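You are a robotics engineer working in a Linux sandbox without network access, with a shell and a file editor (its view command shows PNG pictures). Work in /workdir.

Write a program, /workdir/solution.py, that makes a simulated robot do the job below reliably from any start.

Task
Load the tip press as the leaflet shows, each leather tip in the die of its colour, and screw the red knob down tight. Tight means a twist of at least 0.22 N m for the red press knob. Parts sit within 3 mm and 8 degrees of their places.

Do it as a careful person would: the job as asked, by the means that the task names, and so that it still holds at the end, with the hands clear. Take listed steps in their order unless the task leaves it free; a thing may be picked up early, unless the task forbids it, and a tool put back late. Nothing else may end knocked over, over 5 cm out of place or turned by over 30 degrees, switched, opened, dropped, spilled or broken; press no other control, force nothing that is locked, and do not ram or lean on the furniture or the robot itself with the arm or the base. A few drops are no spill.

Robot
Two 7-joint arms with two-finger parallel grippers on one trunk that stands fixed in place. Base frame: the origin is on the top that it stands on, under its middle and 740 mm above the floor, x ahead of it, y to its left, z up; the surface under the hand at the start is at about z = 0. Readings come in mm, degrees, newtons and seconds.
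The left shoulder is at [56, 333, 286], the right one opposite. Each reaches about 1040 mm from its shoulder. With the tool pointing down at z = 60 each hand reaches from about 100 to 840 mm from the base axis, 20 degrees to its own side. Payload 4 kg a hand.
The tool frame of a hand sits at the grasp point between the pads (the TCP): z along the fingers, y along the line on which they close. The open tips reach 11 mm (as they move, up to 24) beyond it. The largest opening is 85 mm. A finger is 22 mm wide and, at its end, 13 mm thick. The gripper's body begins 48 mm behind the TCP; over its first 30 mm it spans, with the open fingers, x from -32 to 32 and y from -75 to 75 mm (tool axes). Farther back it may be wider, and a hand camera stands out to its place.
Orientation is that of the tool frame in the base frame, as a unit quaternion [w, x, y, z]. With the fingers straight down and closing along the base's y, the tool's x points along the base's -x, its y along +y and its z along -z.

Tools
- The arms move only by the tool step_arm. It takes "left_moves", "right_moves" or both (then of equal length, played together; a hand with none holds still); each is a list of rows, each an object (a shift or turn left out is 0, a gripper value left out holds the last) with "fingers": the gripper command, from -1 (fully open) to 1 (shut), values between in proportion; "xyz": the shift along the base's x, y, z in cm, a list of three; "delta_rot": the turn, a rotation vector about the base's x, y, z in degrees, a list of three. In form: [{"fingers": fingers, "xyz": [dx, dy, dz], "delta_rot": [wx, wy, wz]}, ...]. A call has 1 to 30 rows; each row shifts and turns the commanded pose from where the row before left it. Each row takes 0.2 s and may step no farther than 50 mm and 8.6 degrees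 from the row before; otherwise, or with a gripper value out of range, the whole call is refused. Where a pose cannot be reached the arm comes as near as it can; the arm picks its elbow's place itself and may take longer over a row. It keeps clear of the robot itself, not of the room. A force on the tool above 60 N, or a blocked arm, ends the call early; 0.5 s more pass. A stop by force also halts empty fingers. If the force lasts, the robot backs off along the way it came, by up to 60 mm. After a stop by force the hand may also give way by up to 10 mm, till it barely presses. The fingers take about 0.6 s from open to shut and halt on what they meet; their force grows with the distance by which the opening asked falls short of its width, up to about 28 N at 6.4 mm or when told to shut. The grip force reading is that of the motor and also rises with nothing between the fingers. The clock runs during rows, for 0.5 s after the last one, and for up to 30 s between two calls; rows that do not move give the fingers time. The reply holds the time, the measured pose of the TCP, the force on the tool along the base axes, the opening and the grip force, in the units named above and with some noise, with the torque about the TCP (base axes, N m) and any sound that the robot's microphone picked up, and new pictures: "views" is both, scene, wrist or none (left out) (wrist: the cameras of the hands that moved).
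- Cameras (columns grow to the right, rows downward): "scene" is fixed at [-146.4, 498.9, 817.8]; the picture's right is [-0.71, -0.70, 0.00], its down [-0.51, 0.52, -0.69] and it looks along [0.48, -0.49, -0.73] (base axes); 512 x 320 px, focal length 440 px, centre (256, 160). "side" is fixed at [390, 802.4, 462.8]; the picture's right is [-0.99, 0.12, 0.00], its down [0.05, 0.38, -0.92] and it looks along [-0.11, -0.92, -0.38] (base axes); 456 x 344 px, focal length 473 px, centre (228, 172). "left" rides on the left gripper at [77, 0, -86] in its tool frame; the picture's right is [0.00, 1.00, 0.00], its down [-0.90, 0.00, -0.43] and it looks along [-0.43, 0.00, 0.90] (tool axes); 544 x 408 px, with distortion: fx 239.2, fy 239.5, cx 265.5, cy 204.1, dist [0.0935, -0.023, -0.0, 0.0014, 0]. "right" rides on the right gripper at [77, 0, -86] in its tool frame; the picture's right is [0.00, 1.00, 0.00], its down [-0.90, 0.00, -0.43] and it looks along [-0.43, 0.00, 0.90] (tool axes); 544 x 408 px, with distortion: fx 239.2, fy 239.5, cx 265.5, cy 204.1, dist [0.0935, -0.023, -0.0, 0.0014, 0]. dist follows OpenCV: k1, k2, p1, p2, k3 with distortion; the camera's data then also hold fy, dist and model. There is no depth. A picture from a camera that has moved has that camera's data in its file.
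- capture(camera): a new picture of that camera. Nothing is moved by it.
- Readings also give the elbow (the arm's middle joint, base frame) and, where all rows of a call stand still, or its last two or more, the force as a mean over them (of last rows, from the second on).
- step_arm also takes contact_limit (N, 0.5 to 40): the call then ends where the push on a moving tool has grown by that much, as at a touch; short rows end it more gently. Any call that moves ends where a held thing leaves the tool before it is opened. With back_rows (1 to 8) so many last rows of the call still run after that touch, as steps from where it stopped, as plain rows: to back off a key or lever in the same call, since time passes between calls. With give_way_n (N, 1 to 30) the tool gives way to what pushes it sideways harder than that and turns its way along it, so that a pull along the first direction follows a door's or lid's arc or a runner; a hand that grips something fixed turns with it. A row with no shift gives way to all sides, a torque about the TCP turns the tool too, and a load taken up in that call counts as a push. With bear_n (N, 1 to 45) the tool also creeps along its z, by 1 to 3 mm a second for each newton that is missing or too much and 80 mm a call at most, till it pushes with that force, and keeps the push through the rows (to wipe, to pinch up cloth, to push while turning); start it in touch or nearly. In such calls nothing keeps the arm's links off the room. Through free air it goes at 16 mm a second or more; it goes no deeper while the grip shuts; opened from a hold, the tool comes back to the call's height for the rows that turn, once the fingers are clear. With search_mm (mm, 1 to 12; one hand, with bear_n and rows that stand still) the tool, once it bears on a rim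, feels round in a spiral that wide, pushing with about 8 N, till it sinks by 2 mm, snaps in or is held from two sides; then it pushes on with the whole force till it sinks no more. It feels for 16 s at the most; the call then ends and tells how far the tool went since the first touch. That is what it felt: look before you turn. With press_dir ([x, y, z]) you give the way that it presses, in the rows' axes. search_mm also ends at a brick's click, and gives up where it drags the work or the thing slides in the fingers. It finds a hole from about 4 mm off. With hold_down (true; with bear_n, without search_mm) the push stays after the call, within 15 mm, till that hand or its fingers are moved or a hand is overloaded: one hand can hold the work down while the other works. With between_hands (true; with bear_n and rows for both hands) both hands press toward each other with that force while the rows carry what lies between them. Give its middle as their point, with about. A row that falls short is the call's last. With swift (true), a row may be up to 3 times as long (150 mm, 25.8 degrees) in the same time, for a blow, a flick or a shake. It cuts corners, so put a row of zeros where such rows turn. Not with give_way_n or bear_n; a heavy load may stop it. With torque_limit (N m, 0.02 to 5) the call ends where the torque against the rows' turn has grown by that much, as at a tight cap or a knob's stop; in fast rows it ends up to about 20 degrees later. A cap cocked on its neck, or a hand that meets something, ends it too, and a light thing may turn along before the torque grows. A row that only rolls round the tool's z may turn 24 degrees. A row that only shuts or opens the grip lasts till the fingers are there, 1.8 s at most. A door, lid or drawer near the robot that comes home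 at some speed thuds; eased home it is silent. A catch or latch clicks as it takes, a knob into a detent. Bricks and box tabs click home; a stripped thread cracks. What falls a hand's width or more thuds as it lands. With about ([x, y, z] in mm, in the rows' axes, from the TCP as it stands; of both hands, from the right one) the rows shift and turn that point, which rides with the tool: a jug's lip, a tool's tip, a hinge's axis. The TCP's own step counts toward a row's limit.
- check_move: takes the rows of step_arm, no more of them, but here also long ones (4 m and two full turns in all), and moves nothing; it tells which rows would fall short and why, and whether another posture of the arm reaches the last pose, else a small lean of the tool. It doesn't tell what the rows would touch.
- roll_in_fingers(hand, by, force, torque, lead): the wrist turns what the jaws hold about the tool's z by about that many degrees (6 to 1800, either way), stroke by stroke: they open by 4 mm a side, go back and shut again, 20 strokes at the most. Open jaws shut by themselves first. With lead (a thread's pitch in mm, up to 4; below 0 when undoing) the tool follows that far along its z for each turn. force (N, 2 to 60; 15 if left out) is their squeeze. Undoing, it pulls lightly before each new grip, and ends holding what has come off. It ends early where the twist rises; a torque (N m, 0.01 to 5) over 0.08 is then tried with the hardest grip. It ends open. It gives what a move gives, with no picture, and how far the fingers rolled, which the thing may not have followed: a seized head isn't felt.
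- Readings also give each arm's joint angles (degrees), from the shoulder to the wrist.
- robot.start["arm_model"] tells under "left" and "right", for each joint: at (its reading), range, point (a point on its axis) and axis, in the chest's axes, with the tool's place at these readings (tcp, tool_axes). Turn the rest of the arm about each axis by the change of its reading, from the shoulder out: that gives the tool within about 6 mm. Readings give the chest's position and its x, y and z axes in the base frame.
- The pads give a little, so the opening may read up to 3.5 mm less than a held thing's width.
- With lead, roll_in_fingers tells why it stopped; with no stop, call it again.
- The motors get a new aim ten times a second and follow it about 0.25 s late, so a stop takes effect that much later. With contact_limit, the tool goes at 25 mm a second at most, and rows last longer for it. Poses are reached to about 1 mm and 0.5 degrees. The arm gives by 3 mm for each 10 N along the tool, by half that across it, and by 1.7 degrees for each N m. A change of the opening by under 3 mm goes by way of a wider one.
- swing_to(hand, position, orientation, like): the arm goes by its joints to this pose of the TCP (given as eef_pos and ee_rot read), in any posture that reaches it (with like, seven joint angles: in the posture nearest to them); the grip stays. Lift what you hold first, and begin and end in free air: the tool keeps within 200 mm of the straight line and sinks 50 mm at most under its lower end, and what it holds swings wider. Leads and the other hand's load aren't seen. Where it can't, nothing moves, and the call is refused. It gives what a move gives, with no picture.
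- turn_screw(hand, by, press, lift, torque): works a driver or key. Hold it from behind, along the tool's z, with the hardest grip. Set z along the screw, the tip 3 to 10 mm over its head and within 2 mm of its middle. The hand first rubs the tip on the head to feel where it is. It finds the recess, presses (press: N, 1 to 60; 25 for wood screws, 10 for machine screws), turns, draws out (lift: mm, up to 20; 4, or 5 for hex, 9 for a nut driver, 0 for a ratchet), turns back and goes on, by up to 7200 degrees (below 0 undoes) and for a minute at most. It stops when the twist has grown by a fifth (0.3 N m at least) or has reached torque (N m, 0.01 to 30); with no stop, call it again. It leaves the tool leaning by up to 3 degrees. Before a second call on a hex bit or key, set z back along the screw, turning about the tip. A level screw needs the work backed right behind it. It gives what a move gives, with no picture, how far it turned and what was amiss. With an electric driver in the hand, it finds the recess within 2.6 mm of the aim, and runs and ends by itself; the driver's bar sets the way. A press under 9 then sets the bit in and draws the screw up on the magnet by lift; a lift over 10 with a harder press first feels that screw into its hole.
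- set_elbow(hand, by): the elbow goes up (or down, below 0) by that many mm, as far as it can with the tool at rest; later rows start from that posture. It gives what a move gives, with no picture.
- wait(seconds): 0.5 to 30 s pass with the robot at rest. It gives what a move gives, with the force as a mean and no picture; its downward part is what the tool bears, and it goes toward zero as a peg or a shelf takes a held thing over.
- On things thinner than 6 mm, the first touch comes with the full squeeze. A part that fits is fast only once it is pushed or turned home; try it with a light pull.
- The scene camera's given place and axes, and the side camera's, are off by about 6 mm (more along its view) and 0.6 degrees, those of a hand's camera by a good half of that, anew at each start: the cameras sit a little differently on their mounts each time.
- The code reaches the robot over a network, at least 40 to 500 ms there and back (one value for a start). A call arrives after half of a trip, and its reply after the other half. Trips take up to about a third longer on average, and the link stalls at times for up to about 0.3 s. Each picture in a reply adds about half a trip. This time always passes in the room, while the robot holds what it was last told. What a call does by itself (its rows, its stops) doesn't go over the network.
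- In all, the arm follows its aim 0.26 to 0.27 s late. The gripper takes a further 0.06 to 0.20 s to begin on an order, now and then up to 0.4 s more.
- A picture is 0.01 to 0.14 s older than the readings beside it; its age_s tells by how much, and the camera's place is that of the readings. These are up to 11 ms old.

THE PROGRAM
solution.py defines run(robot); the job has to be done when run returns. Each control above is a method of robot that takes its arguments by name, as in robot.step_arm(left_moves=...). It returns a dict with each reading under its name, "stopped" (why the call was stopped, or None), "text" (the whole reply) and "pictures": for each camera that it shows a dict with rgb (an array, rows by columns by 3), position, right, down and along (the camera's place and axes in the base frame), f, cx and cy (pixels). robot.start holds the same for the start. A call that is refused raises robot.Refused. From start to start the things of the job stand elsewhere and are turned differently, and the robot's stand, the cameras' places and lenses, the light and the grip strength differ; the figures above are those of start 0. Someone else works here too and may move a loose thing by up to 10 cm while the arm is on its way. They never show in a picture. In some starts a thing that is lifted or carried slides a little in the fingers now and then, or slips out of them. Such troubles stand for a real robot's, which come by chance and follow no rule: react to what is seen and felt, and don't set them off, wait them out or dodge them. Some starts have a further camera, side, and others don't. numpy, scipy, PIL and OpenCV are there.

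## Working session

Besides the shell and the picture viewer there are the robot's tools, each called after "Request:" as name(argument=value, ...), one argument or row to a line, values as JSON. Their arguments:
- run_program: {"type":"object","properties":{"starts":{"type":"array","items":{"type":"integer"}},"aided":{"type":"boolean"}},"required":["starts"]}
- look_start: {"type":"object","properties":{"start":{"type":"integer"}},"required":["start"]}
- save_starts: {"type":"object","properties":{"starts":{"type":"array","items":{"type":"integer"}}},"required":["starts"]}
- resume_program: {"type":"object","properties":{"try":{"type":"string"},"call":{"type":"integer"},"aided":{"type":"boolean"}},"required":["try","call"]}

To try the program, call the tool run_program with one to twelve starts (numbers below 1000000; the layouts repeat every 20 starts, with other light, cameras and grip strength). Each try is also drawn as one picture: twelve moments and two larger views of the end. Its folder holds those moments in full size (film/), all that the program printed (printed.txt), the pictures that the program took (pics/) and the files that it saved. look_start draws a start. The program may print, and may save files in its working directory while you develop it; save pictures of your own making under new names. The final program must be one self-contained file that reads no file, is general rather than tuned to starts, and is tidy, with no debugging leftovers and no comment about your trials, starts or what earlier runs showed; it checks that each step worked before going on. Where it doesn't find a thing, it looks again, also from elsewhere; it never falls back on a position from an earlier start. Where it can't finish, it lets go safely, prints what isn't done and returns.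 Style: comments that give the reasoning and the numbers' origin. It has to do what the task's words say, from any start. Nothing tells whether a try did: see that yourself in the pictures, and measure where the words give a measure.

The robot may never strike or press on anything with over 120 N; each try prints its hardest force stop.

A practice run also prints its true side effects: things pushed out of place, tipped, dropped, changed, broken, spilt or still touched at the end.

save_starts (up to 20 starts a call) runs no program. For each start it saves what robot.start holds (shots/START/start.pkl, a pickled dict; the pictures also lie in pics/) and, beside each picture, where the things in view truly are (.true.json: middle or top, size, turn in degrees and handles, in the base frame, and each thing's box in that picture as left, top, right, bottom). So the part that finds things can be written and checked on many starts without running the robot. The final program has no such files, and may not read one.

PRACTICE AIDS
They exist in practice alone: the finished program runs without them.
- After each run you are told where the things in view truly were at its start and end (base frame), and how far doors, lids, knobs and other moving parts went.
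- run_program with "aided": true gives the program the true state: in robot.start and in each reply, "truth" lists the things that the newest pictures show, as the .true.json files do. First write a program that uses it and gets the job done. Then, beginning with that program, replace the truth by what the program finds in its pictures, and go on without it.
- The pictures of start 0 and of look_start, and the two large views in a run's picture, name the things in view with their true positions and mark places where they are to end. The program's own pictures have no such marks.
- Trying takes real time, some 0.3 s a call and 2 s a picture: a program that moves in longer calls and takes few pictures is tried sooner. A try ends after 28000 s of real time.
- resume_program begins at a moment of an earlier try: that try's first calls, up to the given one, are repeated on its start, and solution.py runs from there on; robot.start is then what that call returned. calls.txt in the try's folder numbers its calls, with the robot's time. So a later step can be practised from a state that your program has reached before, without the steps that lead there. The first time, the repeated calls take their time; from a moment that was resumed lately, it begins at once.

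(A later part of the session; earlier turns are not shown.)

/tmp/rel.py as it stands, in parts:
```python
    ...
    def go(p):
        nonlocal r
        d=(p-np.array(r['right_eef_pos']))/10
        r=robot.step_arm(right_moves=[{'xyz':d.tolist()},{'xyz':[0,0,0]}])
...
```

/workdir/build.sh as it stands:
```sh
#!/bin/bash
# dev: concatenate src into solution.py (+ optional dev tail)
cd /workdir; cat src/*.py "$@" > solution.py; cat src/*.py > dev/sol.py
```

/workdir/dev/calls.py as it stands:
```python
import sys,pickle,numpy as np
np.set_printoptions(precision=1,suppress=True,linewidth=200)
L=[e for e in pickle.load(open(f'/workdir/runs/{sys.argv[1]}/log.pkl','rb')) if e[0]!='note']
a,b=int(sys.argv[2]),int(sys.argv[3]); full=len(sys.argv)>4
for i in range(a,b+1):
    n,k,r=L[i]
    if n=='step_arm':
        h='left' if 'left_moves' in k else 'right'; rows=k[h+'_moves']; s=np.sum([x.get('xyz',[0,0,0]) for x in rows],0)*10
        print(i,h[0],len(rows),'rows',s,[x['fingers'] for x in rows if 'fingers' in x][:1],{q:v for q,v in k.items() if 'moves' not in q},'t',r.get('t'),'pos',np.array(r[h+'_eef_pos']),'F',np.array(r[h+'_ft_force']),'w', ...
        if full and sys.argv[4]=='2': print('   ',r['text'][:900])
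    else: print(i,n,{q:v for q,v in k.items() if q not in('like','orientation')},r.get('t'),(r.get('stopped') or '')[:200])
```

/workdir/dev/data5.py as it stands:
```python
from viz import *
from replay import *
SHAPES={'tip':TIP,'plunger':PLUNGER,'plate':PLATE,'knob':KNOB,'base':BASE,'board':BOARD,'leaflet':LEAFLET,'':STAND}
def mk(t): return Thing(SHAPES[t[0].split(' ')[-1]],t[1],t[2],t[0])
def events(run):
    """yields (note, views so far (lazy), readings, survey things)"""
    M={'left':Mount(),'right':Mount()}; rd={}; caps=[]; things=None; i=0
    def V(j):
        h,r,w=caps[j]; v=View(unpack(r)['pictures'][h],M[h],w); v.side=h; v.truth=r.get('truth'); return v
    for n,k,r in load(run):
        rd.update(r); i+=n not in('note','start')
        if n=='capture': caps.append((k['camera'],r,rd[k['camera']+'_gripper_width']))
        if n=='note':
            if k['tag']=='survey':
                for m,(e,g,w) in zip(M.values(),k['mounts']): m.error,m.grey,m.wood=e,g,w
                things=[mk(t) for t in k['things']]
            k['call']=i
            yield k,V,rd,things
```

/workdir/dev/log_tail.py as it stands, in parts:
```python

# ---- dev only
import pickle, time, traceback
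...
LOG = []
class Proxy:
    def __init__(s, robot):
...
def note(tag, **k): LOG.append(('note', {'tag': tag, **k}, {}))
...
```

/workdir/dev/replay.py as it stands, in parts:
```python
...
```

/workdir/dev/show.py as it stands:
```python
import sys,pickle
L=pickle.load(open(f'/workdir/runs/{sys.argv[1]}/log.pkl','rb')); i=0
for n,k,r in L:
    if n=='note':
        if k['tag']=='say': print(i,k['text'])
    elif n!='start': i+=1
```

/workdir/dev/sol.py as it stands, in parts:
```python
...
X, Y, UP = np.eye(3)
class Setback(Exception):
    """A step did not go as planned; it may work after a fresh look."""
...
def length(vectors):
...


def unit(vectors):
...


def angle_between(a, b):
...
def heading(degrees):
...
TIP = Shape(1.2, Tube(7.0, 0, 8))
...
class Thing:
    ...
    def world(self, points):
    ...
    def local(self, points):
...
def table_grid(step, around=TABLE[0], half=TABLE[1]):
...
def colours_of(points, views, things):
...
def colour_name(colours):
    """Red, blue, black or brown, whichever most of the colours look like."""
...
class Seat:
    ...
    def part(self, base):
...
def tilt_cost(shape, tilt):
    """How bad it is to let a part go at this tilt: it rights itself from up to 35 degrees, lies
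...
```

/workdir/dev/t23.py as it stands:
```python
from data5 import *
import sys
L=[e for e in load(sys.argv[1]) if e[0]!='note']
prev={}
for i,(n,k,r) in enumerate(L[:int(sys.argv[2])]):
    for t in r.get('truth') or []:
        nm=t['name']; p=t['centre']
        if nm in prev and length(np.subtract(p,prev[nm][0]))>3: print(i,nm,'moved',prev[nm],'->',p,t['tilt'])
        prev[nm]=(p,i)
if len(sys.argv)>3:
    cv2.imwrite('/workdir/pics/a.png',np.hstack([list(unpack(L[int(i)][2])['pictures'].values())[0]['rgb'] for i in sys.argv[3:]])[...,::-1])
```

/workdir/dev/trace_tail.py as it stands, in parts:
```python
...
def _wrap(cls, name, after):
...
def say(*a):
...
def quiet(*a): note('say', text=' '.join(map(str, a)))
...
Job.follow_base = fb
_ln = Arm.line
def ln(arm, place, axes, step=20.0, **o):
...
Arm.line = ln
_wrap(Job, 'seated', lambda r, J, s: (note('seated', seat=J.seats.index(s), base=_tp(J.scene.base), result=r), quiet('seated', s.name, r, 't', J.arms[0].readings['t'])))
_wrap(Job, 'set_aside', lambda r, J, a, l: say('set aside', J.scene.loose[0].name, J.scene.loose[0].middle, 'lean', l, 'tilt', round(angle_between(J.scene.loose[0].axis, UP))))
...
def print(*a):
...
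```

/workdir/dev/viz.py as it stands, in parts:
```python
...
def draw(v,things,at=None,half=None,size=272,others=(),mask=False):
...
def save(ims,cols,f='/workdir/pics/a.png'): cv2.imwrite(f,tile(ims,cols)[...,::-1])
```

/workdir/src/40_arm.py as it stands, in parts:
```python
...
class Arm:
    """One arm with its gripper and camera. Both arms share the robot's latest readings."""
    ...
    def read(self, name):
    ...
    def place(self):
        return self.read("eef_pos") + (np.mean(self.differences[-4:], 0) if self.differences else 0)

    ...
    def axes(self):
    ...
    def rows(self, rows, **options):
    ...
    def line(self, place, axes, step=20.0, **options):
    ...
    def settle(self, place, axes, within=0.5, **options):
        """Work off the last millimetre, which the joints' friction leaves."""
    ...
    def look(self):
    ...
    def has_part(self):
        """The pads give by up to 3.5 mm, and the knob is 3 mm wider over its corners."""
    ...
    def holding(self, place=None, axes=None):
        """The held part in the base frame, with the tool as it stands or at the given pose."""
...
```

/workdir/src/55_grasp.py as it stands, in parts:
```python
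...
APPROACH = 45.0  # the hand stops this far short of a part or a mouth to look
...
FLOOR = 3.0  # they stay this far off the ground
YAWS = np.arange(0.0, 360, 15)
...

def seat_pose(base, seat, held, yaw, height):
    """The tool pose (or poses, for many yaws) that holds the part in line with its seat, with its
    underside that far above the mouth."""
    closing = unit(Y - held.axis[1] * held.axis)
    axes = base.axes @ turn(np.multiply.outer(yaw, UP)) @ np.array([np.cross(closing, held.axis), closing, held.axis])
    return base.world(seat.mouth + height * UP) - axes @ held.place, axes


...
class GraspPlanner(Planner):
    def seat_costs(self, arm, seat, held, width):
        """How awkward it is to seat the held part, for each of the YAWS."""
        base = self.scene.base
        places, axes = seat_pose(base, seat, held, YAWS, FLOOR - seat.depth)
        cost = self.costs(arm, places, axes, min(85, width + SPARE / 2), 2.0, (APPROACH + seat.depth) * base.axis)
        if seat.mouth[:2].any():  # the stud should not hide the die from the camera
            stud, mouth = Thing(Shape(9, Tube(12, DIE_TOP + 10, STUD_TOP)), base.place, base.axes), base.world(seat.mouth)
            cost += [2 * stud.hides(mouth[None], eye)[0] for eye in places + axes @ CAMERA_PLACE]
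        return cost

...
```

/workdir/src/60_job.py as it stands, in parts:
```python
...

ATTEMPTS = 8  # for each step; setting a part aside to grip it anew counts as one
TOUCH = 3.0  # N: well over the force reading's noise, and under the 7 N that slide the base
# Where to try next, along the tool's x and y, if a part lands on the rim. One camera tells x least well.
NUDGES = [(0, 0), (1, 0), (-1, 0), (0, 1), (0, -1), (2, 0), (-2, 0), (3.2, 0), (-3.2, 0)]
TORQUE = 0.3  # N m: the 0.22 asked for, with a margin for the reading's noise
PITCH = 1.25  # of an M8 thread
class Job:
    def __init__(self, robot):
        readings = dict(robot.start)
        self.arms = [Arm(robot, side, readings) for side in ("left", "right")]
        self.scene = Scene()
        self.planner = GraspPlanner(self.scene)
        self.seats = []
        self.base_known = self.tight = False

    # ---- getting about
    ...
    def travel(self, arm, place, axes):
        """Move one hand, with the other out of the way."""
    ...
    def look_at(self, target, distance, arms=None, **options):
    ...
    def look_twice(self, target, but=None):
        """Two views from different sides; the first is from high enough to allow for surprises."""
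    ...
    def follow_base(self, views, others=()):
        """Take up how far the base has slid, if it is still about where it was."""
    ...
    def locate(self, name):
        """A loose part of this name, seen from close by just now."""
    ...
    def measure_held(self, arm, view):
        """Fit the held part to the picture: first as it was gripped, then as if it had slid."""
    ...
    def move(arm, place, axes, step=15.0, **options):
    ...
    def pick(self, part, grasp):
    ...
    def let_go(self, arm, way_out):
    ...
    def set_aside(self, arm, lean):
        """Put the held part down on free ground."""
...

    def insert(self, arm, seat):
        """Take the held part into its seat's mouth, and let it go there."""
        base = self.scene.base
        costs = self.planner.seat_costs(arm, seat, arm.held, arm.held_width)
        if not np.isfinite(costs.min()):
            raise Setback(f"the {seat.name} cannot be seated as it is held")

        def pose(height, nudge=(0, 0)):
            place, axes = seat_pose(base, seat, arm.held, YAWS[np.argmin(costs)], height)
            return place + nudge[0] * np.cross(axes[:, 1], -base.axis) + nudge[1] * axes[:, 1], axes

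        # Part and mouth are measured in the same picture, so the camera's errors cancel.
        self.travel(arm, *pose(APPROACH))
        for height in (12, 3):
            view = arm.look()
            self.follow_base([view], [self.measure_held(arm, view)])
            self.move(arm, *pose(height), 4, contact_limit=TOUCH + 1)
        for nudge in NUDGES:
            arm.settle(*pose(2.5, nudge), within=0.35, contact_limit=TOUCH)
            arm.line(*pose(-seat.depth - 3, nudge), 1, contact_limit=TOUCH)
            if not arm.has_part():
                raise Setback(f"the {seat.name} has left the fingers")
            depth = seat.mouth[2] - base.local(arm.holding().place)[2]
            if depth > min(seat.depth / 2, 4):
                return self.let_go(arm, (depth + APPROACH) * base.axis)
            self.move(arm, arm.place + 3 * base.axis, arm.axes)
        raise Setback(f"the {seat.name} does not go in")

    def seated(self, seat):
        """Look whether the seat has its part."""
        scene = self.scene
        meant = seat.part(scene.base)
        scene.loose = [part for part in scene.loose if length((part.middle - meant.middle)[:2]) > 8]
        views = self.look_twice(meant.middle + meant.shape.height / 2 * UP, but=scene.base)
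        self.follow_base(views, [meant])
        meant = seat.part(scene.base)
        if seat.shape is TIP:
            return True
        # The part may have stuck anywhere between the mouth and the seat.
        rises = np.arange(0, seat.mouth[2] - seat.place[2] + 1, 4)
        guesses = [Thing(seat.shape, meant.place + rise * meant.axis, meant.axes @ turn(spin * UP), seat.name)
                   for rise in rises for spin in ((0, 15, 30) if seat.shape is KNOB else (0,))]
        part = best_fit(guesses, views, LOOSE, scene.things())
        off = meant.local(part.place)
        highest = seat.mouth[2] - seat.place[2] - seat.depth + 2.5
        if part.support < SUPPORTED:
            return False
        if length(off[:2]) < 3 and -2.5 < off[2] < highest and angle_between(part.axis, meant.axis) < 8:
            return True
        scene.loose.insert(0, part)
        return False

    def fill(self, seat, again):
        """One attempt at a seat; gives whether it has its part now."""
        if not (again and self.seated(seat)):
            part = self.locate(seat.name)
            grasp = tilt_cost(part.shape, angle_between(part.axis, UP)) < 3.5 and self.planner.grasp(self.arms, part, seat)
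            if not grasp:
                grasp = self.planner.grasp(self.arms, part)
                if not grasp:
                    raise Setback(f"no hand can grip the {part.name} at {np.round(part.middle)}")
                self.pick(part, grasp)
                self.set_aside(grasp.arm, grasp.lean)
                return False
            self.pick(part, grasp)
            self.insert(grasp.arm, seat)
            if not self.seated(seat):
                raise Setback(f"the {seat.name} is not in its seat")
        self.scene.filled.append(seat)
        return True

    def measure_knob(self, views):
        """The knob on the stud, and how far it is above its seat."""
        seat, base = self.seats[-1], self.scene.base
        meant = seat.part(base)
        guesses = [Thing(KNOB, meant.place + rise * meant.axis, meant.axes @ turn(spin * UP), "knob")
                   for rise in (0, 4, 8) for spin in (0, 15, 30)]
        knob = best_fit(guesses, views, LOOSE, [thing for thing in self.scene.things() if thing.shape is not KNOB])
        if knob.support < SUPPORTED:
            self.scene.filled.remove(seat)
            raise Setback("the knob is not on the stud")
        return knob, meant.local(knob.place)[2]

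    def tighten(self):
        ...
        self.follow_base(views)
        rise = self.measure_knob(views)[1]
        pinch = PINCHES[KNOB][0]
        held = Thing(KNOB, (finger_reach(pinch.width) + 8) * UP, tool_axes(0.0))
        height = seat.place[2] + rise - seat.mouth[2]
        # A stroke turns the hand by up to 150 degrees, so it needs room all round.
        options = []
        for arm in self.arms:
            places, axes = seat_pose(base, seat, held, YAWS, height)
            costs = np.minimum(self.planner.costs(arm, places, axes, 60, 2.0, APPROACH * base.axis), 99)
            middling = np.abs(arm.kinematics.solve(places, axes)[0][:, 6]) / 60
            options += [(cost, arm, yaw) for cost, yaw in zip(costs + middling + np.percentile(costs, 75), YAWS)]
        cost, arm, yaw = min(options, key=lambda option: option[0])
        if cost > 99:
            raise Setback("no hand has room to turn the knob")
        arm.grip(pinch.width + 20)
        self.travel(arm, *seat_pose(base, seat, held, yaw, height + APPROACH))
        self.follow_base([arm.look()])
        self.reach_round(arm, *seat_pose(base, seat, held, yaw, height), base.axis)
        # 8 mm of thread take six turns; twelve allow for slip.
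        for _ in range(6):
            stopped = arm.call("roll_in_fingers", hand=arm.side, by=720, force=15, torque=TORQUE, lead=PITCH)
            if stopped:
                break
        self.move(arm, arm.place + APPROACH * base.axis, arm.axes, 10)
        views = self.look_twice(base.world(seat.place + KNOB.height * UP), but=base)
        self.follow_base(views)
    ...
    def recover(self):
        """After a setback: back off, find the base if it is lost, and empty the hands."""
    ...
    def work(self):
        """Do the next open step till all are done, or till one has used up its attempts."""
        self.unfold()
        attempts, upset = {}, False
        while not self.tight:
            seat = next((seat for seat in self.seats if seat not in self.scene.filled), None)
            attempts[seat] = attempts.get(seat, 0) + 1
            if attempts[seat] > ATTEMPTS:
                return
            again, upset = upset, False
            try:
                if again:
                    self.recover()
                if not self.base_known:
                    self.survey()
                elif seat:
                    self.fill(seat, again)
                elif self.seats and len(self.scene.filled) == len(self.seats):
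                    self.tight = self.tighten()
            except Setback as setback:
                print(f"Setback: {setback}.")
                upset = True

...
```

```bash
cd /workdir && python3 - <<'EOF'
import re
s=open('src/60_job.py').read()
a=s.index("    def insert(self, arm, seat):"); b=s.index("    def seated(self, seat):")
s=s[:a]+'''    def insert(self, arm, seat):
        """Take the held part into its seat's mouth, and let it go there."""
        base = self.scene.base
        costs = self.planner.seat_costs(arm, seat, arm.held, arm.held_width)
        if not np.isfinite(costs.min()):
            raise Setback(f"the {seat.name} cannot be seated as it is held")

        def pose(offset):
            return seat_pose(base, seat, arm.held, YAWS[np.argmin(costs)], offset)

        def feel(start, reach):
            """Let the part down till it touches, and bear on it to steady it; gives where it is then."""
            arm.settle(*pose(start), within=0.4, contact_limit=TOUCH)
            touched = arm.line(*pose(start - reach * UP), 1, contact_limit=TOUCH)
            if touched and arm.has_part():
                arm.rows([{"xyz": [0, 0, 0]}] * 6, bear_n=TOUCH + 1, press_dir=(-base.axis).tolist())
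            if not arm.has_part():
                raise Setback(f"the {seat.name} has left the fingers")
            if not touched:
                # The base is gone, or a part that should lie underneath is missing.
                self.scene.filled = [other for other in self.scene.filled if length(other.mouth - seat.mouth) > 0]
                self.move(arm, *pose(APPROACH * UP), 10)
                raise Setback(f"the {seat.name} met nothing where it should rest")
            return base.local(arm.holding().place) - seat.mouth

        # Part and mouth are measured in the same picture, so the camera's errors cancel.
        self.travel(arm, *pose(APPROACH * UP))
        beside = 8 * unit(seat.mouth * [1, 1, 0] + 1e-3 * X)
        for offset in (HOVER * UP, HOVER * UP + beside):
            view = arm.look()
            self.follow_base([view], [self.measure_held(arm, view)])
            self.move(arm, *pose(offset), 4, contact_limit=TOUCH + 1)
        # Pictures give heights to 2 mm only, too coarse to tell a part in the mouth from one on the
        # rim, which would wedge when let go. So the rim's height is felt first.
        rim = feel(beside + 9 * UP, 15)[2]
        spots = table_grid(0.25, (0, 0), (6, 6)).reshape(-1, 3)
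        misfit = 2 * np.log1p(length(spots) ** 2)  # of each spot, as the mouth's true middle
        for _ in range(PUSHES):
            self.move(arm, arm.place + 3 * base.axis, arm.axes)
            at = feel(spots[np.argmin(misfit)] + (rim + 2) * UP, seat.depth + 6)
            depth = rim - at[2]
            if depth > min(seat.depth - 1.8, FUNNEL + 1):
                return self.let_go(arm, (depth + APPROACH) * base.axis)
            # The depth tells how far off the middle is, and the funnel's side pushes toward it.
            off, push = spots - at * [1, 1, 0], arm.read("mean force") @ base.axes
            misfit += np.minimum((np.maximum(FUNNEL - length(off), 0) - depth) ** 2 / 0.2, 6) - (depth > 0.5) * unit(off) @ push
            self.move(arm, arm.place + depth * base.axis, arm.axes)
        raise Setback(f"the {seat.name} does not go in")

    def tip_in_die(self, seat):
        """Look straight into a die: an empty one shows its steel floor."""
        base = self.scene.base
        views = [self.look_at(base.world(seat.mouth), 190, leans=(27, 15), but=base)[1]]
        self.follow_base(views)
        return True

'''+s[b:]
s=s.replace('''        views = self.look_twice(meant.middle + meant.shape.height / 2 * UP, but=scene.base)
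        self.follow_base(views, [meant])
        meant = seat.part(scene.base)
        if seat.shape is TIP:
            return True
''','''        if seat.shape is TIP:
            return self.tip_in_die(seat)
        views = self.look_twice(meant.middle + meant.shape.height / 2 * UP, but=scene.base)
        self.follow_base(views, [meant])
        meant = seat.part(scene.base)
''')
a=s.index("# Where to try next"); b=s.index("TORQUE =")
s=s[:a]+'''HOVER = 14.0  # the last look is taken from this high over a mouth
FUNNEL = 3.0  # the mouths are chamfered by this much: a part sinks 1 mm less for each mm it is off
PUSHES = 10  # to find a mouth's middle
'''+s[b:]
s=s.replace("places, axes = seat_pose(base, seat, held, YAWS, height)","places, axes = seat_pose(base, seat, held, YAWS, height * UP)")
s=s.replace("seat_pose(base, seat, held, yaw, height + APPROACH)","seat_pose(base, seat, held, yaw, (height + APPROACH) * UP)")
s=s.replace("seat_pose(base, seat, held, yaw, height)","seat_pose(base, seat, held, yaw, height * UP)")
open('src/60_job.py','w').write(s)
s=open('src/55_grasp.py').read()
s=s.replace('''def seat_pose(base, seat, held, yaw, height):
    """The tool pose (or poses, for many yaws) that holds the part in line with its seat, with its
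    underside that far above the mouth."""''','''def seat_pose(base, seat, held, yaw, offset):
    """The tool pose (or poses, for many yaws) that holds the part upright on the base, with its
    underside that far from the seat's mouth (in the base's frame)."""''')
s=s.replace("base.world(seat.mouth + height * UP)","base.world(seat.mouth + offset)").replace("YAWS, FLOOR - seat.depth)","YAWS, (FLOOR - seat.depth) * UP)")
open('src/55_grasp.py','w').write(s)
s=open('src/40_arm.py').read()
s=s.replace("self.differences[-4:]","self.differences[-2:]")
open('src/40_arm.py','w').write(s)
s=open('dev/trace_tail.py').read()
a=s.index("_ln = Arm.line"); b=s.index("_wrap(Job, 'seated'")
s=s[:a]+'''_CUR = {}
_ins = Job.insert
def ins(J, arm, seat):
    _CUR.update(J=J, seat=seat); return _ins(J, arm, seat)
Job.insert = ins
_rw = Arm.rows
def rw(arm, rows, **o):
    r = _rw(arm, rows, **o)
    if r and 'passed' in r: say('HARD', r[:120])
    if 'bear_n' in o and arm.held:
        b = _CUR['J'].scene.base; at = b.local(arm.holding().place) - _CUR['seat'].mouth; T = b.axes.T @ arm.axes * [1, 1, -1]
        note('feel', at=at @ T, F=arm.read('mean force') @ b.axes @ T, name=_CUR['seat'].name, side=arm.side)
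        quiet('  feel (tool xy)', at @ T, 'F', arm.read('mean force') @ b.axes @ T, r or '')
    return r
Arm.rows = rw
'''+s[b:]
open('dev/trace_tail.py','w').write(s)
EOF
./build.sh dev/log_tail.py dev/trace_tail.py
```

```text
(no output)
```

Request:
run_program(
  starts=[1,3],
  aided=true,
)

```text
start 1: the program ran to its end; ended at 994 s after 440 calls; force stops 0; side effects: none; picture: runs/019_start1/film.png
truly, at the start (base frame, mm): tip press base middle [260.0, -54.0, 52.0], turned 57.0 degrees; blue leather tip middle [135.0, 166.0, 4.0], turned -154.0 degrees; brass plunger middle [397.0, -2.0, 23.0], turned 118.0 degrees; brown leather tip middle [315.0, 59.0, 13.0], turned 14.0 degrees; brass plunger middle [432.0, -147.0, 14.0], turned 178.0 degrees; black leather tip middle [431.0, -71.0, 4.0], turned -135.0 degrees; brass plunger middle [410.0, 209.0, 14.0], turned -124.0 degrees; pressure plate middle [421.0, -306.0, 10.0], turned 42.0 degrees; red press knob middle [237.0, -256.0, 20.0], turned -143.0 degrees; tip press leaflet middle [568.0, 43.0, 133.0], turned -88.0 degrees; tip press board middle [318.0, -60.0, 5.0], turned -90.0 degrees
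truly, at the end (base frame, mm): tip press base middle [259.0, -54.0, 52.0], turned 57.0 degrees; blue leather tip middle [257.0, -82.0, 29.0], turned 150.0 degrees; brass plunger middle [258.0, -82.0, 47.0], turned -155.0 degrees; brown leather tip middle [235.0, -38.0, 29.0], turned -114.0 degrees; brass plunger middle [284.0, -41.0, 47.0], turned 164.0 degrees; brass plunger middle [236.0, -39.0, 47.0], turned 158.0 degrees; pressure plate middle [259.0, -54.0, 71.0], turned 78.0 degrees; red press knob middle [259.0, -54.0, 91.0], turned -175.0 degrees
Setback: the right hand did not get to [259. -54. 171.]: stopped in row 11 (right hand): the held thing left the tool; the commanded pose is now the measured one.
Done: the press is loaded and its knob is tight.

start 3: the program ran to its end; ended at 1146 s after 406 calls; force stops 0; side effects: none; picture: runs/019_start3/film.png
truly, at the start (base frame, mm): tip press base middle [263.0, -10.0, 52.0], turned -90.0 degrees; blue leather tip middle [300.0, 224.0, 4.0], turned 133.0 degrees; brass plunger middle [351.0, -69.0, 23.0], turned 119.0 degrees; brown leather tip middle [204.0, -245.0, 4.0], turned 125.0 degrees; brass plunger middle [127.0, 70.0, 14.0], turned 174.0 degrees; black leather tip middle [300.0, 99.0, 13.0], turned 47.0 degrees; brass plunger middle [397.0, 194.0, 14.0], turned 175.0 degrees; pressure plate middle [103.0, -61.0, 10.0], turned -3.0 degrees; red press knob middle [180.0, 123.0, 20.0], turned 55.0 degrees; tip press leaflet middle [520.0, -58.0, 133.0], turned -82.0 degrees; tip press board middle [268.0, -10.0, 5.0], turned -90.0 degrees
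truly, at the end (base frame, mm): tip press base middle [264.0, -7.0, 52.0], turned -90.0 degrees; brass plunger middle [250.0, 16.0, 47.0], turned 135.0 degrees; brown leather tip middle [292.0, -8.0, 29.0], turned -139.0 degrees; brass plunger middle [250.0, -32.0, 47.0], turned 159.0 degrees; brass plunger middle [292.0, -8.0, 47.0], turned 101.0 degrees; pressure plate middle [264.0, -8.0, 71.0], turned 32.0 degrees; red press knob middle [264.0, -7.0, 91.0], turned -4.0 degrees; cue butt leaflet middle [549.0, 903.0, 513.0], turned -90.0 degrees
Done: the press is loaded and its knob is tight.
```

```bash
cd /workdir && cp solution.py runs/v019.py; python3 dev/show.py 019_start1 | grep -v "base shift\|held shift" | cut -c1-130 | head -70;  python3 dev/show.py 019_start3 | grep -v "base shift\|held shift" | cut -c1-130 | head -70
```

```text
53 survey base [259.7 -53.8  51. ] 0.69 ['plate', 'knob', 'blue tip', 'plunger', 'brown tip', 'black tip', 'plunger', 'plunger']
57 located brown tip [315.7  59.6  13. ] tilt 0 0.89
68 picked left held [-0.2  0.  27.1] lam 0 w 13.8 sup 0.93
81   feel (tool xy) [8.3 0.5 1.4] F [0.9 0.7 3.6] 
88   feel (tool xy) [-0.1 -0.5 -0.9] F [0.6 0.1 4. ] 
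93 seated brown tip True t 197.1
102 located blue tip [133.7 166.7   3.9] tilt 0 0.76
114 picked right held [ 0.7  0.  27.6] lam 0 w 14.1 sup 0.84
125   feel (tool xy) [-7.6 -4.2  1.3] F [-0.5 -0.5  4.3] 
132   feel (tool xy) [ 0.1  0.1 -1. ] F [-0.2 -0.8  3.7] 
137 seated blue tip True t 279.2
141 located black tip [431.5 -70.8   3.9] tilt 0 0.74
154 picked right held [-0.3  0.  28.5] lam 0 w 14.1 sup 0.85
165   feel (tool xy) [7.5 2.2 1.8] F [-0.8  0.4  4.1] 
172   feel (tool xy) [ 0.6  0.2 -1.7] F [0.8 1.1 3.6] 
180 seated black tip True t 362.8
184 located plunger [409.9 209.7  13.9] tilt 0 0.66
194 picked left held [ 0.6  0.  39.7] lam 0 w 18.4 sup 0.69
206   feel (tool xy) [7.8 0.5 2.2] F [0.7 0.5 3.3] 
213   feel (tool xy) [-0.2 -0.2 -3.9] F [0.5 0.2 3.3] 
220 seated plunger True t 425.5
224 located plunger [397.2  -1.4  22.9] tilt 0 0.66
236 picked left held [ 0.3  0.  40.7] lam 0 w 18.8 sup 0.82
247   feel (tool xy) [ 8.  -2.3  1.9] F [-0.6  0.4  3.4] 
254   feel (tool xy) [ 0.1 -0.7 -4.1] F [-0.5  0.4  3.1] 
261 seated plunger True t 487.8
269 located plunger [ 431.5 -146.8   12.2] tilt 1 0.8
281 picked right held [-0.2  0.  40.1] lam 0 w 18.8 sup 0.79
292   feel (tool xy) [8.1 1.2 0.6] F [-0.7  0.   3.1] 
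299   feel (tool xy) [-0.1  0.2 -5.6] F [-0.7 -0.   3. ] 
306 seated plunger True t 566.6
310 located plate [ 420.9 -305.4   10. ] tilt 0 0.51
322 picked right held [-0.4  0.  33.4] lam 0 w 26.0 sup 0.5
323 !! Setback: the right hand did not get to [259. -54. 171.]: stopped in row 11 (right hand): the held thing left the tool; the 
330 seated plate False t 608.7
339 located plate [ 408.5 -241.9   18.8] tilt 2 0.62
348 picked right held [-0.2  0.  33.2] lam 0 w 25.3 sup 0.65
359   feel (tool xy) [8.3 1.8 2. ] F [-0.4 -0.   2.4] 
366   feel (tool xy) [  0.7  -0.5 -26.8] F [ 2.2  1.  -0.6] 
373 seated plate True t 682.2
377 located knob [ 236.7 -255.5   19.1] tilt 0 0.74
388 picked right held [ 5.   0.  31.5] lam 15 w 38.5 sup 0.74
399   feel (tool xy) [ 6.9 -2.4  3.5] F [-1.3 -0.   3.3] 
404   feel (tool xy) [ 1.5 -0.1 -4.2] F [0.6 0.9 4.3] 
411 seated knob True t 741.5
415 knob rise 7.5 0.71
438 knob rise 0.4 0.72
440 !! Done: the press is loaded and its knob is tight.
54 survey base [262.3  -9.8  50.8] 0.7 ['plate', 'blue tip', 'black tip', 'plunger', 'knob', 'plunger', 'brown tip', 'plunger']
62 located brown tip [ 203.6 -244.6    3.9] tilt 0 0.77
77 picked left held [-0.4  0.  28.9] lam 0 w 13.8 sup 0.77
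86   feel (tool xy) [ 8.4 -1.7  1.6] F [-0.2 -0.4  3.8] 
93   feel (tool xy) [ 0.2  0.4 -2.7] F [-0.  -0.4  4.1] 
100 seated brown tip True t 282.1
107 located blue tip [299.8 224.3   3.9] tilt 0 0.82
121 picked right held [ 0.5  0.  28. ] lam 0 w 14.2 sup 0.83
132   feel (tool xy) [7.9 1.4 1.9] F [-0.3 -0.3  3.8] 
139   feel (tool xy) [ 0.7  0.4 -1.1] F [-0.6 -0.7  4.3] 
147 seated blue tip True t 409.0
151 located black tip [299.4  99.8  12.4] tilt 0 0.78
163 picked left held [ 0.2  0.  27.3] lam 0 w 13.9 sup 0.85
174   feel (tool xy) [ 8.6 -0.3  1.5] F [-0.4  0.8  4. ] 
181   feel (tool xy) [-0.   0.3 -0.2] F [-0.5  0.7  4. ] 
187 seated black tip True t 489.3
193 located plunger [396.4 195.6  13.9] tilt 0 0.68
205 picked left held [-0.3  0.  39.9] lam 0 w 18.6 sup 0.56
216   feel (tool xy) [ 8.2 -0.5  2.3] F [-0.5 -0.6  3.9] 
223   feel (tool xy) [ 0.3  0.5 -3.5] F [ 0.2 -1.1  2.1] 
230 seated plunger True t 577.9
234 located plunger [351.5 -65.9  22.2] tilt 0 0.71
243 picked left held [-0.3  0.  41.1] lam 0 w 19.0 sup 0.65
254   feel (tool xy) [-6.4 -5.   2.2] F [-0.6 -0.5  3.2] 
261   feel (tool xy) [ 0.6  0.6 -4.2] F [ 0.1 -0.6  2.3] 
268 seated plunger True t 655.1
272 located plunger [126.5  71.   13.9] tilt 0 0.71
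282 picked left held [ 0.4  0.  40.2] lam 0 w 18.8 sup 0.71
293   feel (tool xy) [8.  1.6 3. ] F [-1.2  0.5  3.2] 
297   feel (tool xy) [ 0.6  0.1 -3.4] F [ 2.1 -0.6  3.3] 
304 seated plunger True t 731.6
308 located plate [102.6 -61.2  10.1] tilt 0 0.63
317 picked left held [ 3.3  0.  36.3] lam 15 w 25.0 sup 0.58
326   feel (tool xy) [7.6 4.1 4.4] F [-1.   0.2  2.4] 
333   feel (tool xy) [ 2.   0.5 -4.6] F [ 2.5  0.2 -0.1] 
340 seated plate True t 805.4
344 located knob [180.5 126.1  18.9] tilt 4 0.74
359 picked right held [-0.2  0.  31.6] lam 0 w 40.1 sup 0.56
370   feel (tool xy) [-5.1 -4.8  1. ] F [-0.6 -0.5  3.6] 
375   feel (tool xy) [ 0.4  0.1 -4.3] F [-0.2 -0.9  3.4] 
382 seated knob True t 902.2
386 knob rise 8.0 0.71
404 knob rise 0.9 0.75
406 !! Done: the press is loaded and its knob is tight.
```

View /workdir/runs/019_start1/film.png

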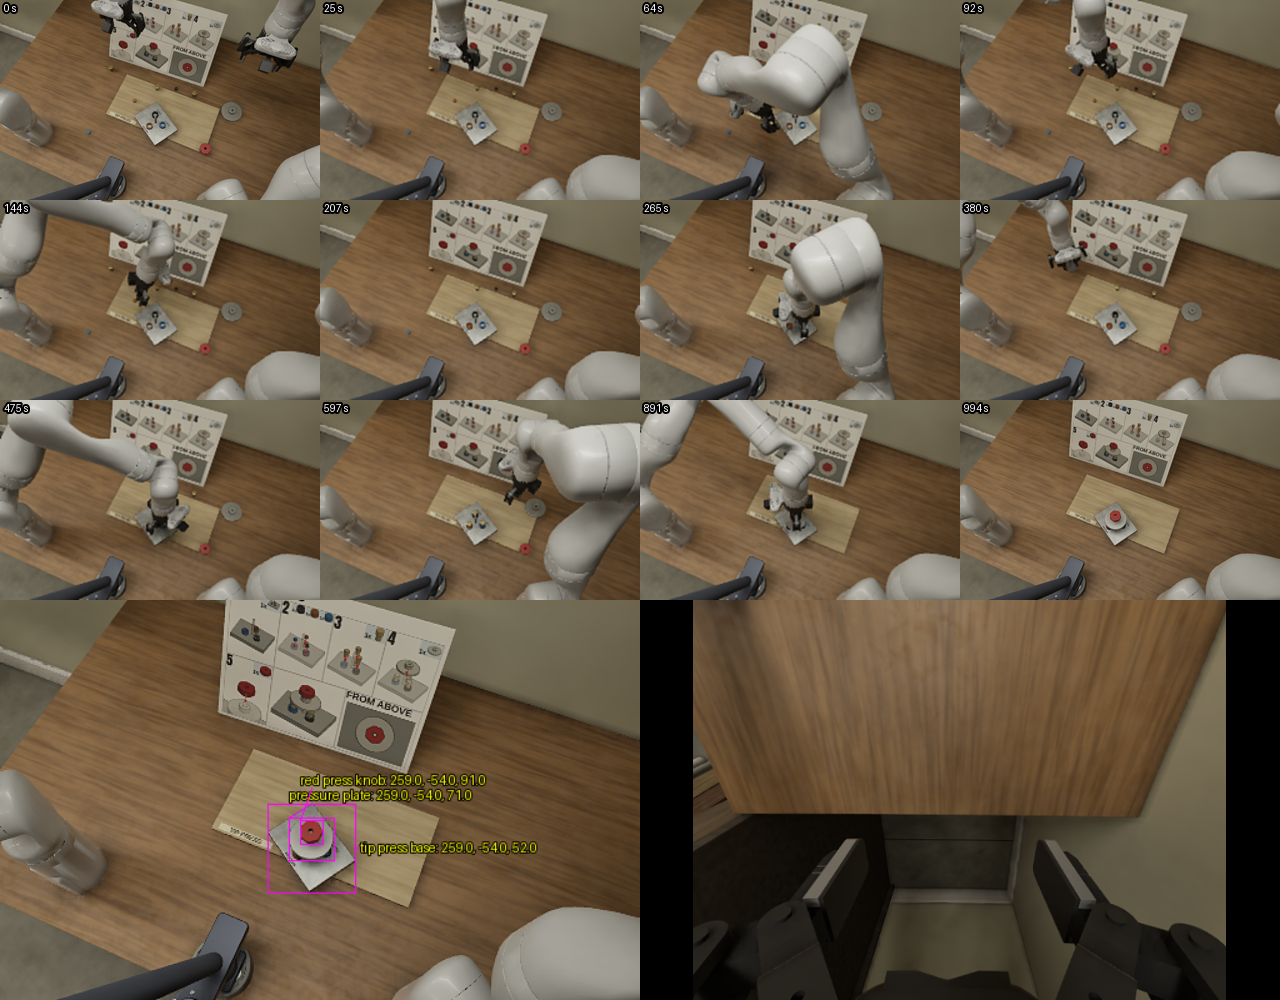

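```bash
cd /workdir/dev && cat > t25.py <<'EOF'
from data5 import *
import sys
np.set_printoptions(precision=2,suppress=True,linewidth=200)
ims=[]
for run in sys.argv[1:]:
  for k,V,rd,things in events(run):
    if k['tag']=='seated' and k['seat']<3:
        v=V(-1); base=mk(k['base']); ims.append(draw(v,[],base.world(DIE_TOP*UP),50,200))
        out=[]
        for j,die in enumerate(DIES):
            disc=(heading(np.arange(0,360,30.))[:,None]*np.arange(1,5)[:,None]).reshape(-1,3)
            fl=colours_of(base.world(die+BASE_TOP*UP+disc),[v],[base]); rim=colours_of(base.world(die+DIE_TOP*UP+10*heading(np.arange(0,360,15.))),[v],[base])
            if len(fl)>8: out.append(f"{'F' if j<k['seat'] or j==k['seat'] and k['result'] else 'e'}{j} {np.median(fl,0)-[np.median(rim,0)[0],0,0]} {np.median(rim,0)[1:]}")
        print(run[-7:],' | '.join(out))
save(ims,6)
EOF
python3 t25.py 019_start1 019_start3; python3 t23.py 019_start3 600 | grep -i "base" | head -5; cd ..; python3 dev/calls.py 019_start3 327 334 | cut -c1-200
```

```text
_start1 F0 [-0.47  0.35  0.34] [0.22 0.18] | e1 [ 0.43 -0.   -0.01] [-0.24 -0.24] | e2 [ 0.83 -0.    0.01] [0.02 0.01]
_start1 F0 [-0.33  0.33  0.37] [0.24 0.24] | F1 [-0.38 -0.35 -0.29] [-0.2  -0.19] | e2 [ 0.81 -0.    0.  ] [0.02 0.02]
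_start1 F0 [-0.34  0.35  0.35] [0.25 0.21] | F1 [-0.35 -0.35 -0.31] [-0.23 -0.22] | F2 [-0.62  0.02 -0.01] [ 0.01 -0.01]
_start3 F0 [-0.45  0.36  0.35] [0.23 0.18] | e1 [ 0.42 -0.01 -0.  ] [-0.21 -0.21] | e2 [ 0.82 -0.   -0.01] [ 0.01 -0.01]
_start3 F0 [-0.33  0.38  0.36] [0.32 0.31] | F1 [-0.38 -0.34 -0.3 ] [-0.19 -0.19] | e2 [ 0.85 -0.   -0.  ] [ 0.01 -0.01]
_start3 F0 [-0.31  0.38  0.37] [0.36 0.39] | F1 [-0.22 -0.35 -0.32] [-0.36 -0.29] | F2 [-0.52  0.04 -0.01] [ 0.01 -0.01]
327 l 2 rows [-0.  0.  3.] [] {} t 780.9 pos [267.4 -20.9 130.8] F [ 0.1  0.1 -0.9] w 25.0 
328 l 2 rows [-0.5  9.   0.7] [] {'contact_limit': 3.0} t 782.4 pos [265.6 -12.3 132. ] F [ 0.  -0.4 -1.3] w 25.0 
329 l 2 rows [ 1.3  0.4 -0.5] [] {'contact_limit': 3.0} t 783.7 pos [267.6 -11.9 131.1] F [ 0.9  0.2 -1.2] w 25.0 
330 l 2 rows [-0.7  0.   0.4] [] {'contact_limit': 3.0} t 785.3 pos [267.6 -11.9 131.1] F [-1.1  0.2 -0.8] w 25.0 
331 l 2 rows [-0.7  0.   0.4] [] {'contact_limit': 3.0} t 786.7 pos [266.8 -11.1 131.9] F [-0.5  0.  -0.5] w 25.0 
332 l 30 rows [  0.2  -0.6 -29.6] [] {'contact_limit': 3.0} t 788.9 pos [267.1 -12.  127.9] F [ 0.5 -0.3 -1.1] w 25.0 stopped in row 7 (left hand): the force 
333 l 6 rows [0 0 0] [] {'bear_n': 4.0, 'press_dir': [0.001876931089586197, -0.0007258261025576148, -0.9999979751510273]} t 791.1 pos [266.7 -12.6 122.3] F [ 2.  -3.2 -0.2] w 25.0 
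334 l 1 rows [0 0 0] [0.22352941176470587] {} t 792.8 pos [267.2 -11.9 122.2] F [-0.3 -0.6 -0.7] w 32.9 
```

View /workdir/pics/a.png

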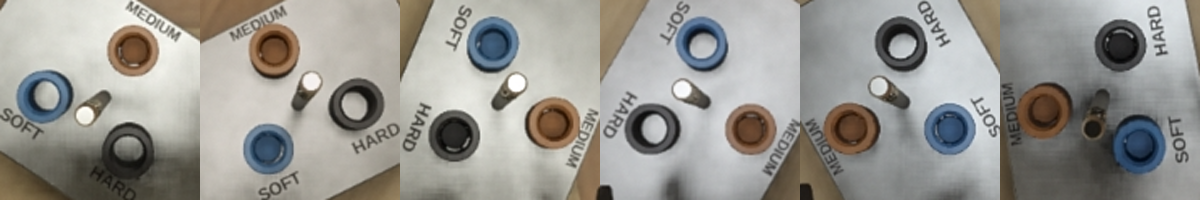

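```bash
cd /workdir && python3 - <<'EOF'
s=open('src/60_job.py').read()
s=s.replace('''            if touched and arm.has_part():
                arm.rows([{"xyz": [0, 0, 0]}] * 6, bear_n=TOUCH + 1, press_dir=(-base.axis).tolist())
''','''            for _ in range(8 if touched and arm.has_part() else 0):
                before = arm.place
                arm.rows([{"xyz": [0, 0, 0]}] * 6, bear_n=TOUCH + 1, press_dir=(-base.axis).tolist())
                if not 1 < (before - arm.place) @ base.axis < 40 or not arm.has_part():
                    break
''')
s=s.replace('"""Let the part down till it touches, and bear on it to steady it; gives where it is then."""','"""Let the part down till it touches, and bear on it till it sinks no more; gives where it is then."""')
s=s.replace('''        self.follow_base(views)
        return True

''','''        self.follow_base(views)
        around = heading(np.arange(0, 360, 15.0))
        floor = colours_of(base.world(seat.place + np.vstack([2 * around, 4 * around])), views, [base])
        rim = colours_of(base.world(seat.mouth + 10 * around), views, [base])
        if not len(floor) or not len(rim):
            raise Setback(f"the die for the {seat.name} cannot be seen into")
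        # In ln G, leather is 0.2 to 0.6 darker than its die's rim, and steel 0.4 to 0.8 brighter.
        return f"{colour_name(floor)} tip" == seat.name and np.median(floor[:, 0]) < np.median(rim[:, 0]) + 0.2

''',1)
s=s.replace('''        self.base_known = self.tight = False
''','''        self.unchecked = None  # a seat that a part was brought to, and that has not been looked at since
        self.base_known = self.tight = False
''',1)
s=s.replace('''        self.travel(arm, *pose(APPROACH * UP))
        beside''','''        self.travel(arm, *pose(APPROACH * UP))
        self.unchecked = seat
        beside''')
a=s.index("    def fill(self, seat, again):"); b=s.index("    def measure_knob")
s=s[:a]+'''    def fill(self, seat):
        """One attempt at a seat."""
        if self.unchecked is not seat:
            part = self.locate(seat.name)
            grasp = tilt_cost(part.shape, angle_between(part.axis, UP)) < 3.5 and self.planner.grasp(self.arms, part, seat)
            if not grasp:
                grasp = self.planner.grasp(self.arms, part)
                if not grasp:
                    raise Setback(f"no hand can grip the {part.name} at {np.round(part.middle)}")
                self.pick(part, grasp)
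                return self.set_aside(grasp.arm, grasp.lean)
            self.pick(part, grasp)
            self.insert(grasp.arm, seat)
        seated, self.unchecked = self.seated(seat), None
        if not seated:
            raise Setback(f"the {seat.name} is not in its seat")
        self.scene.filled.append(seat)

'''+s[b:]
s=s.replace("self.fill(seat, again)","self.fill(seat)")
s=s.replace('''            again, upset = upset, False
            try:
                if again:
                    self.recover()
''','''            try:
                if upset:
                    self.recover()
                    upset = False
''')
s=s.replace("ATTEMPTS = 8 ","ATTEMPTS = 10 ")
open('src/60_job.py','w').write(s)
EOF
./build.sh dev/log_tail.py dev/trace_tail.py
```

```text
(no output)
```

Request:
run_program(
  starts=[2,6,10,11],
  aided=true,
)

```text
start 2: the program ran to its end; ended at 1174 s after 484 calls; force stops 0; side effects: none; picture: runs/020_start2/film.png
truly, at the start (base frame, mm): tip press base middle [278.0, -63.0, 52.0], turned 97.0 degrees; blue leather tip middle [296.0, -258.0, 13.0], turned -164.0 degrees; brass plunger middle [473.0, -159.0, 9.0], turned 14.0 degrees; brown leather tip middle [256.0, 174.0, 4.0], turned -111.0 degrees; brass plunger middle [384.0, 159.0, 14.0], turned -138.0 degrees; black leather tip middle [312.0, 202.0, 4.0], turned -101.0 degrees; brass plunger middle [320.0, 163.0, 14.0], turned -137.0 degrees; pressure plate middle [221.0, -280.0, 17.0], turned 98.0 degrees; red press knob middle [136.0, 2.0, 11.0], turned -166.0 degrees; tip press leaflet middle [596.0, -123.0, 133.0], turned -97.0 degrees; tip press board middle [313.0, -70.0, 5.0], turned -93.0 degrees
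truly, at the end (base frame, mm): tip press base middle [277.0, -63.0, 52.0], turned 97.0 degrees; blue leather tip middle [294.0, -85.0, 29.0], turned -176.0 degrees; brass plunger middle [288.0, -37.0, 47.0], turned -41.0 degrees; brass plunger middle [294.0, -86.0, 47.0], turned -71.0 degrees; brass plunger middle [250.0, -66.0, 47.0], turned 55.0 degrees; pressure plate middle [277.0, -63.0, 71.0], turned 126.0 degrees; red press knob middle [277.0, -63.0, 91.0], turned 143.0 degrees; cue butt leaflet middle [599.0, 853.0, 513.0], turned -90.0 degrees
Setback: the fingers shut to 0.0 mm, not on a brown tip.
Setback: the plunger is not in its seat.
set aside plunger [ 340.2 -219.9   23.8] lean 45.0 tilt 1
Done: the press is loaded and its knob is tight.

start 6: the program ran to its end; ended at 1328 s after 530 calls; force stops 0; side effects: none; picture: runs/020_start6/film.png
truly, at the start (base frame, mm): tip press base middle [263.0, 40.0, 52.0], turned -90.0 degrees; blue leather tip middle [346.0, 89.0, 13.0], turned 12.0 degrees; brass plunger middle [259.0, 303.0, 14.0], turned -149.0 degrees; brown leather tip middle [314.0, 250.0, 7.0], turned 3.0 degrees; brass plunger middle [105.0, 249.0, 9.0], turned -158.0 degrees; black leather tip middle [123.0, -26.0, 4.0], turned 41.0 degrees; brass plunger middle [76.0, 155.0, 14.0], turned 91.0 degrees; pressure plate middle [174.0, -204.0, 10.0], turned 86.0 degrees; red press knob middle [234.0, 156.0, 20.0], turned -151.0 degrees; tip press leaflet middle [488.0, 29.0, 133.0], turned -88.0 degrees; tip press board middle [268.0, 40.0, 5.0], turned -90.0 degrees
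truly, at the end (base frame, mm): tip press base middle [263.0, 40.0, 52.0], turned -90.0 degrees; brass plunger middle [249.0, 64.0, 47.0], turned -59.0 degrees; brass plunger middle [249.0, 15.0, 47.0], turned 176.0 degrees; pressure plate middle [264.0, 40.0, 71.0], turned 129.0 degrees; red press knob middle [263.0, 40.0, 91.0], turned 158.0 degrees
Setback: the fingers shut to 0.0 mm, not on a brown tip.
set aside brown tip [ 279.9 -100.3   17.6] lean 15.0 tilt 30
set aside plunger [ 359.8 -299.3   13.1] lean -30.0 tilt 0
Done: the press is loaded and its knob is tight.

start 10: the program ran to its end; ended at 1428 s after 521 calls; force stops 0; side effects: none; picture: runs/020_start10/film.png
truly, at the start (base frame, mm): tip press base middle [264.0, -97.0, 50.0], turned 0.0 degrees; blue leather tip middle [273.0, 95.0, 13.0], turned 143.0 degrees; brass plunger middle [301.0, 177.0, 14.0], turned -91.0 degrees; brown leather tip middle [437.0, -87.0, 4.0], turned -73.0 degrees; brass plunger middle [163.0, -111.0, 14.0], turned 101.0 degrees; black leather tip middle [249.0, 214.0, 4.0], turned -20.0 degrees; brass plunger middle [200.0, 82.0, 9.0], turned -124.0 degrees; pressure plate middle [339.0, -283.0, 16.0], turned 83.0 degrees; red press knob middle [426.0, -177.0, 14.0], turned 89.0 degrees; tip press leaflet middle [585.0, 32.0, 133.0], turned -97.0 degrees; tip press board middle [318.0, -60.0, 5.0], turned -90.0 degrees
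truly, at the end (base frame, mm): tip press base middle [263.0, -97.0, 50.0], turned 0.0 degrees; blue leather tip middle [239.0, -112.0, 27.0], turned 84.0 degrees; brass plunger middle [263.0, -69.0, 46.0], turned -164.0 degrees; brown leather tip middle [263.0, -69.0, 28.0], turned -179.0 degrees; brass plunger middle [238.0, -111.0, 45.0], turned -52.0 degrees; black leather tip middle [288.0, -112.0, 28.0], turned 106.0 degrees; brass plunger middle [287.0, -111.0, 46.0], turned -109.0 degrees; pressure plate middle [263.0, -98.0, 70.0], turned 137.0 degrees; red press knob middle [262.0, -97.0, 90.0], turned 138.0 degrees
Setback: the right hand did not get to [ 287. -112.  109.]: stopped in row 9 (right hand): the held thing left the tool; the commanded pose is now the measured one.
set aside black tip [380.3 219.5   9.6] lean 45.0 tilt 150
set aside plunger [159.8  60.   16.8] lean 45.0 tilt 15
Setback: the left hand did not get to [262. -67. 121.]: stopped in row 1 (left hand): the held thing left the tool; the commanded pose is now the measured one.
Done: the press is loaded and its knob is tight.

start 11: the program ran to its end; ended at 579 s after 218 calls; force stops 0; side effects: none; picture: runs/020_start11/film.png
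truly, at the start (base frame, mm): tip press base middle [294.0, 89.0, 52.0], turned 18.0 degrees; blue leather tip middle [169.0, 257.0, 4.0], turned 119.0 degrees; brass plunger middle [77.0, 100.0, 14.0], turned -47.0 degrees; brown leather tip middle [433.0, 161.0, 4.0], turned 81.0 degrees; brass plunger middle [159.0, -31.0, 14.0], turned -18.0 degrees; black leather tip middle [329.0, 200.0, 13.0], turned -16.0 degrees; brass plunger middle [452.0, 35.0, 14.0], turned -31.0 degrees; pressure plate middle [271.0, -130.0, 19.0], turned 75.0 degrees; red press knob middle [153.0, 138.0, 11.0], turned 66.0 degrees; tip press leaflet middle [569.0, 76.0, 133.0], turned -96.0 degrees; tip press board middle [318.0, 40.0, 5.0], turned -90.0 degrees
truly, at the end (base frame, mm): tip press base middle [294.0, 89.0, 52.0], turned 18.0 degrees; blue leather tip middle [322.0, -9.0, 13.0], turned 60.0 degrees; brass plunger middle [77.0, 100.0, 14.0], turned -47.0 degrees; brown leather tip middle [286.0, 116.0, 29.0], turned 118.0 degrees; brass plunger middle [159.0, -31.0, 14.0], turned -18.0 degrees; black leather tip middle [329.0, 200.0, 13.0], turned -16.0 degrees; brass plunger middle [452.0, 35.0, 14.0], turned -31.0 degrees; pressure plate middle [271.0, -130.0, 19.0], turned 75.0 degrees; red press knob middle [153.0, 138.0, 11.0], turned 66.0 degrees
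Setback: the brown tip cannot be seated as it is held.
set aside brown tip [ 360.7 -219.5    3.8] lean 0 tilt 0
Setback: the right hand was stopped: stopped in row 3 (right hand): the held thing left the tool; the commanded pose is now the measured one.
Setback: the right hand did not get to [274.  66. 109.]: it fell short.
Setback: the right hand did not get to [ 360. -219.   72.]: it fell short.
set aside blue tip [ 361.  -219.9    4.1] lean 0 tilt 0
Setback: the right hand did not get to [274.  65. 110.]: stopped in row 18 (right hand): the held thing left the tool; the commanded pose is now the measured one.
Setback: no hand can grip the blue tip at [282.  60.  28.].
Setback: no hand can grip the blue tip at [282.  60.  28.].
Setback: no hand can grip the blue tip at [282.  60.  28.].
Setback: no hand can grip the blue tip at [282.  60.  28.].
Setback: no hand can grip the blue tip at [282.  60.  28.].
Setback: no hand can grip the blue tip at [282.  60.  28.].
Setback: no hand can grip the blue tip at [282.  60.  28.].
Not done: blue tip, black tip, plunger, plunger, plunger, plate, knob still to be put in, and the knob is not tight.
```

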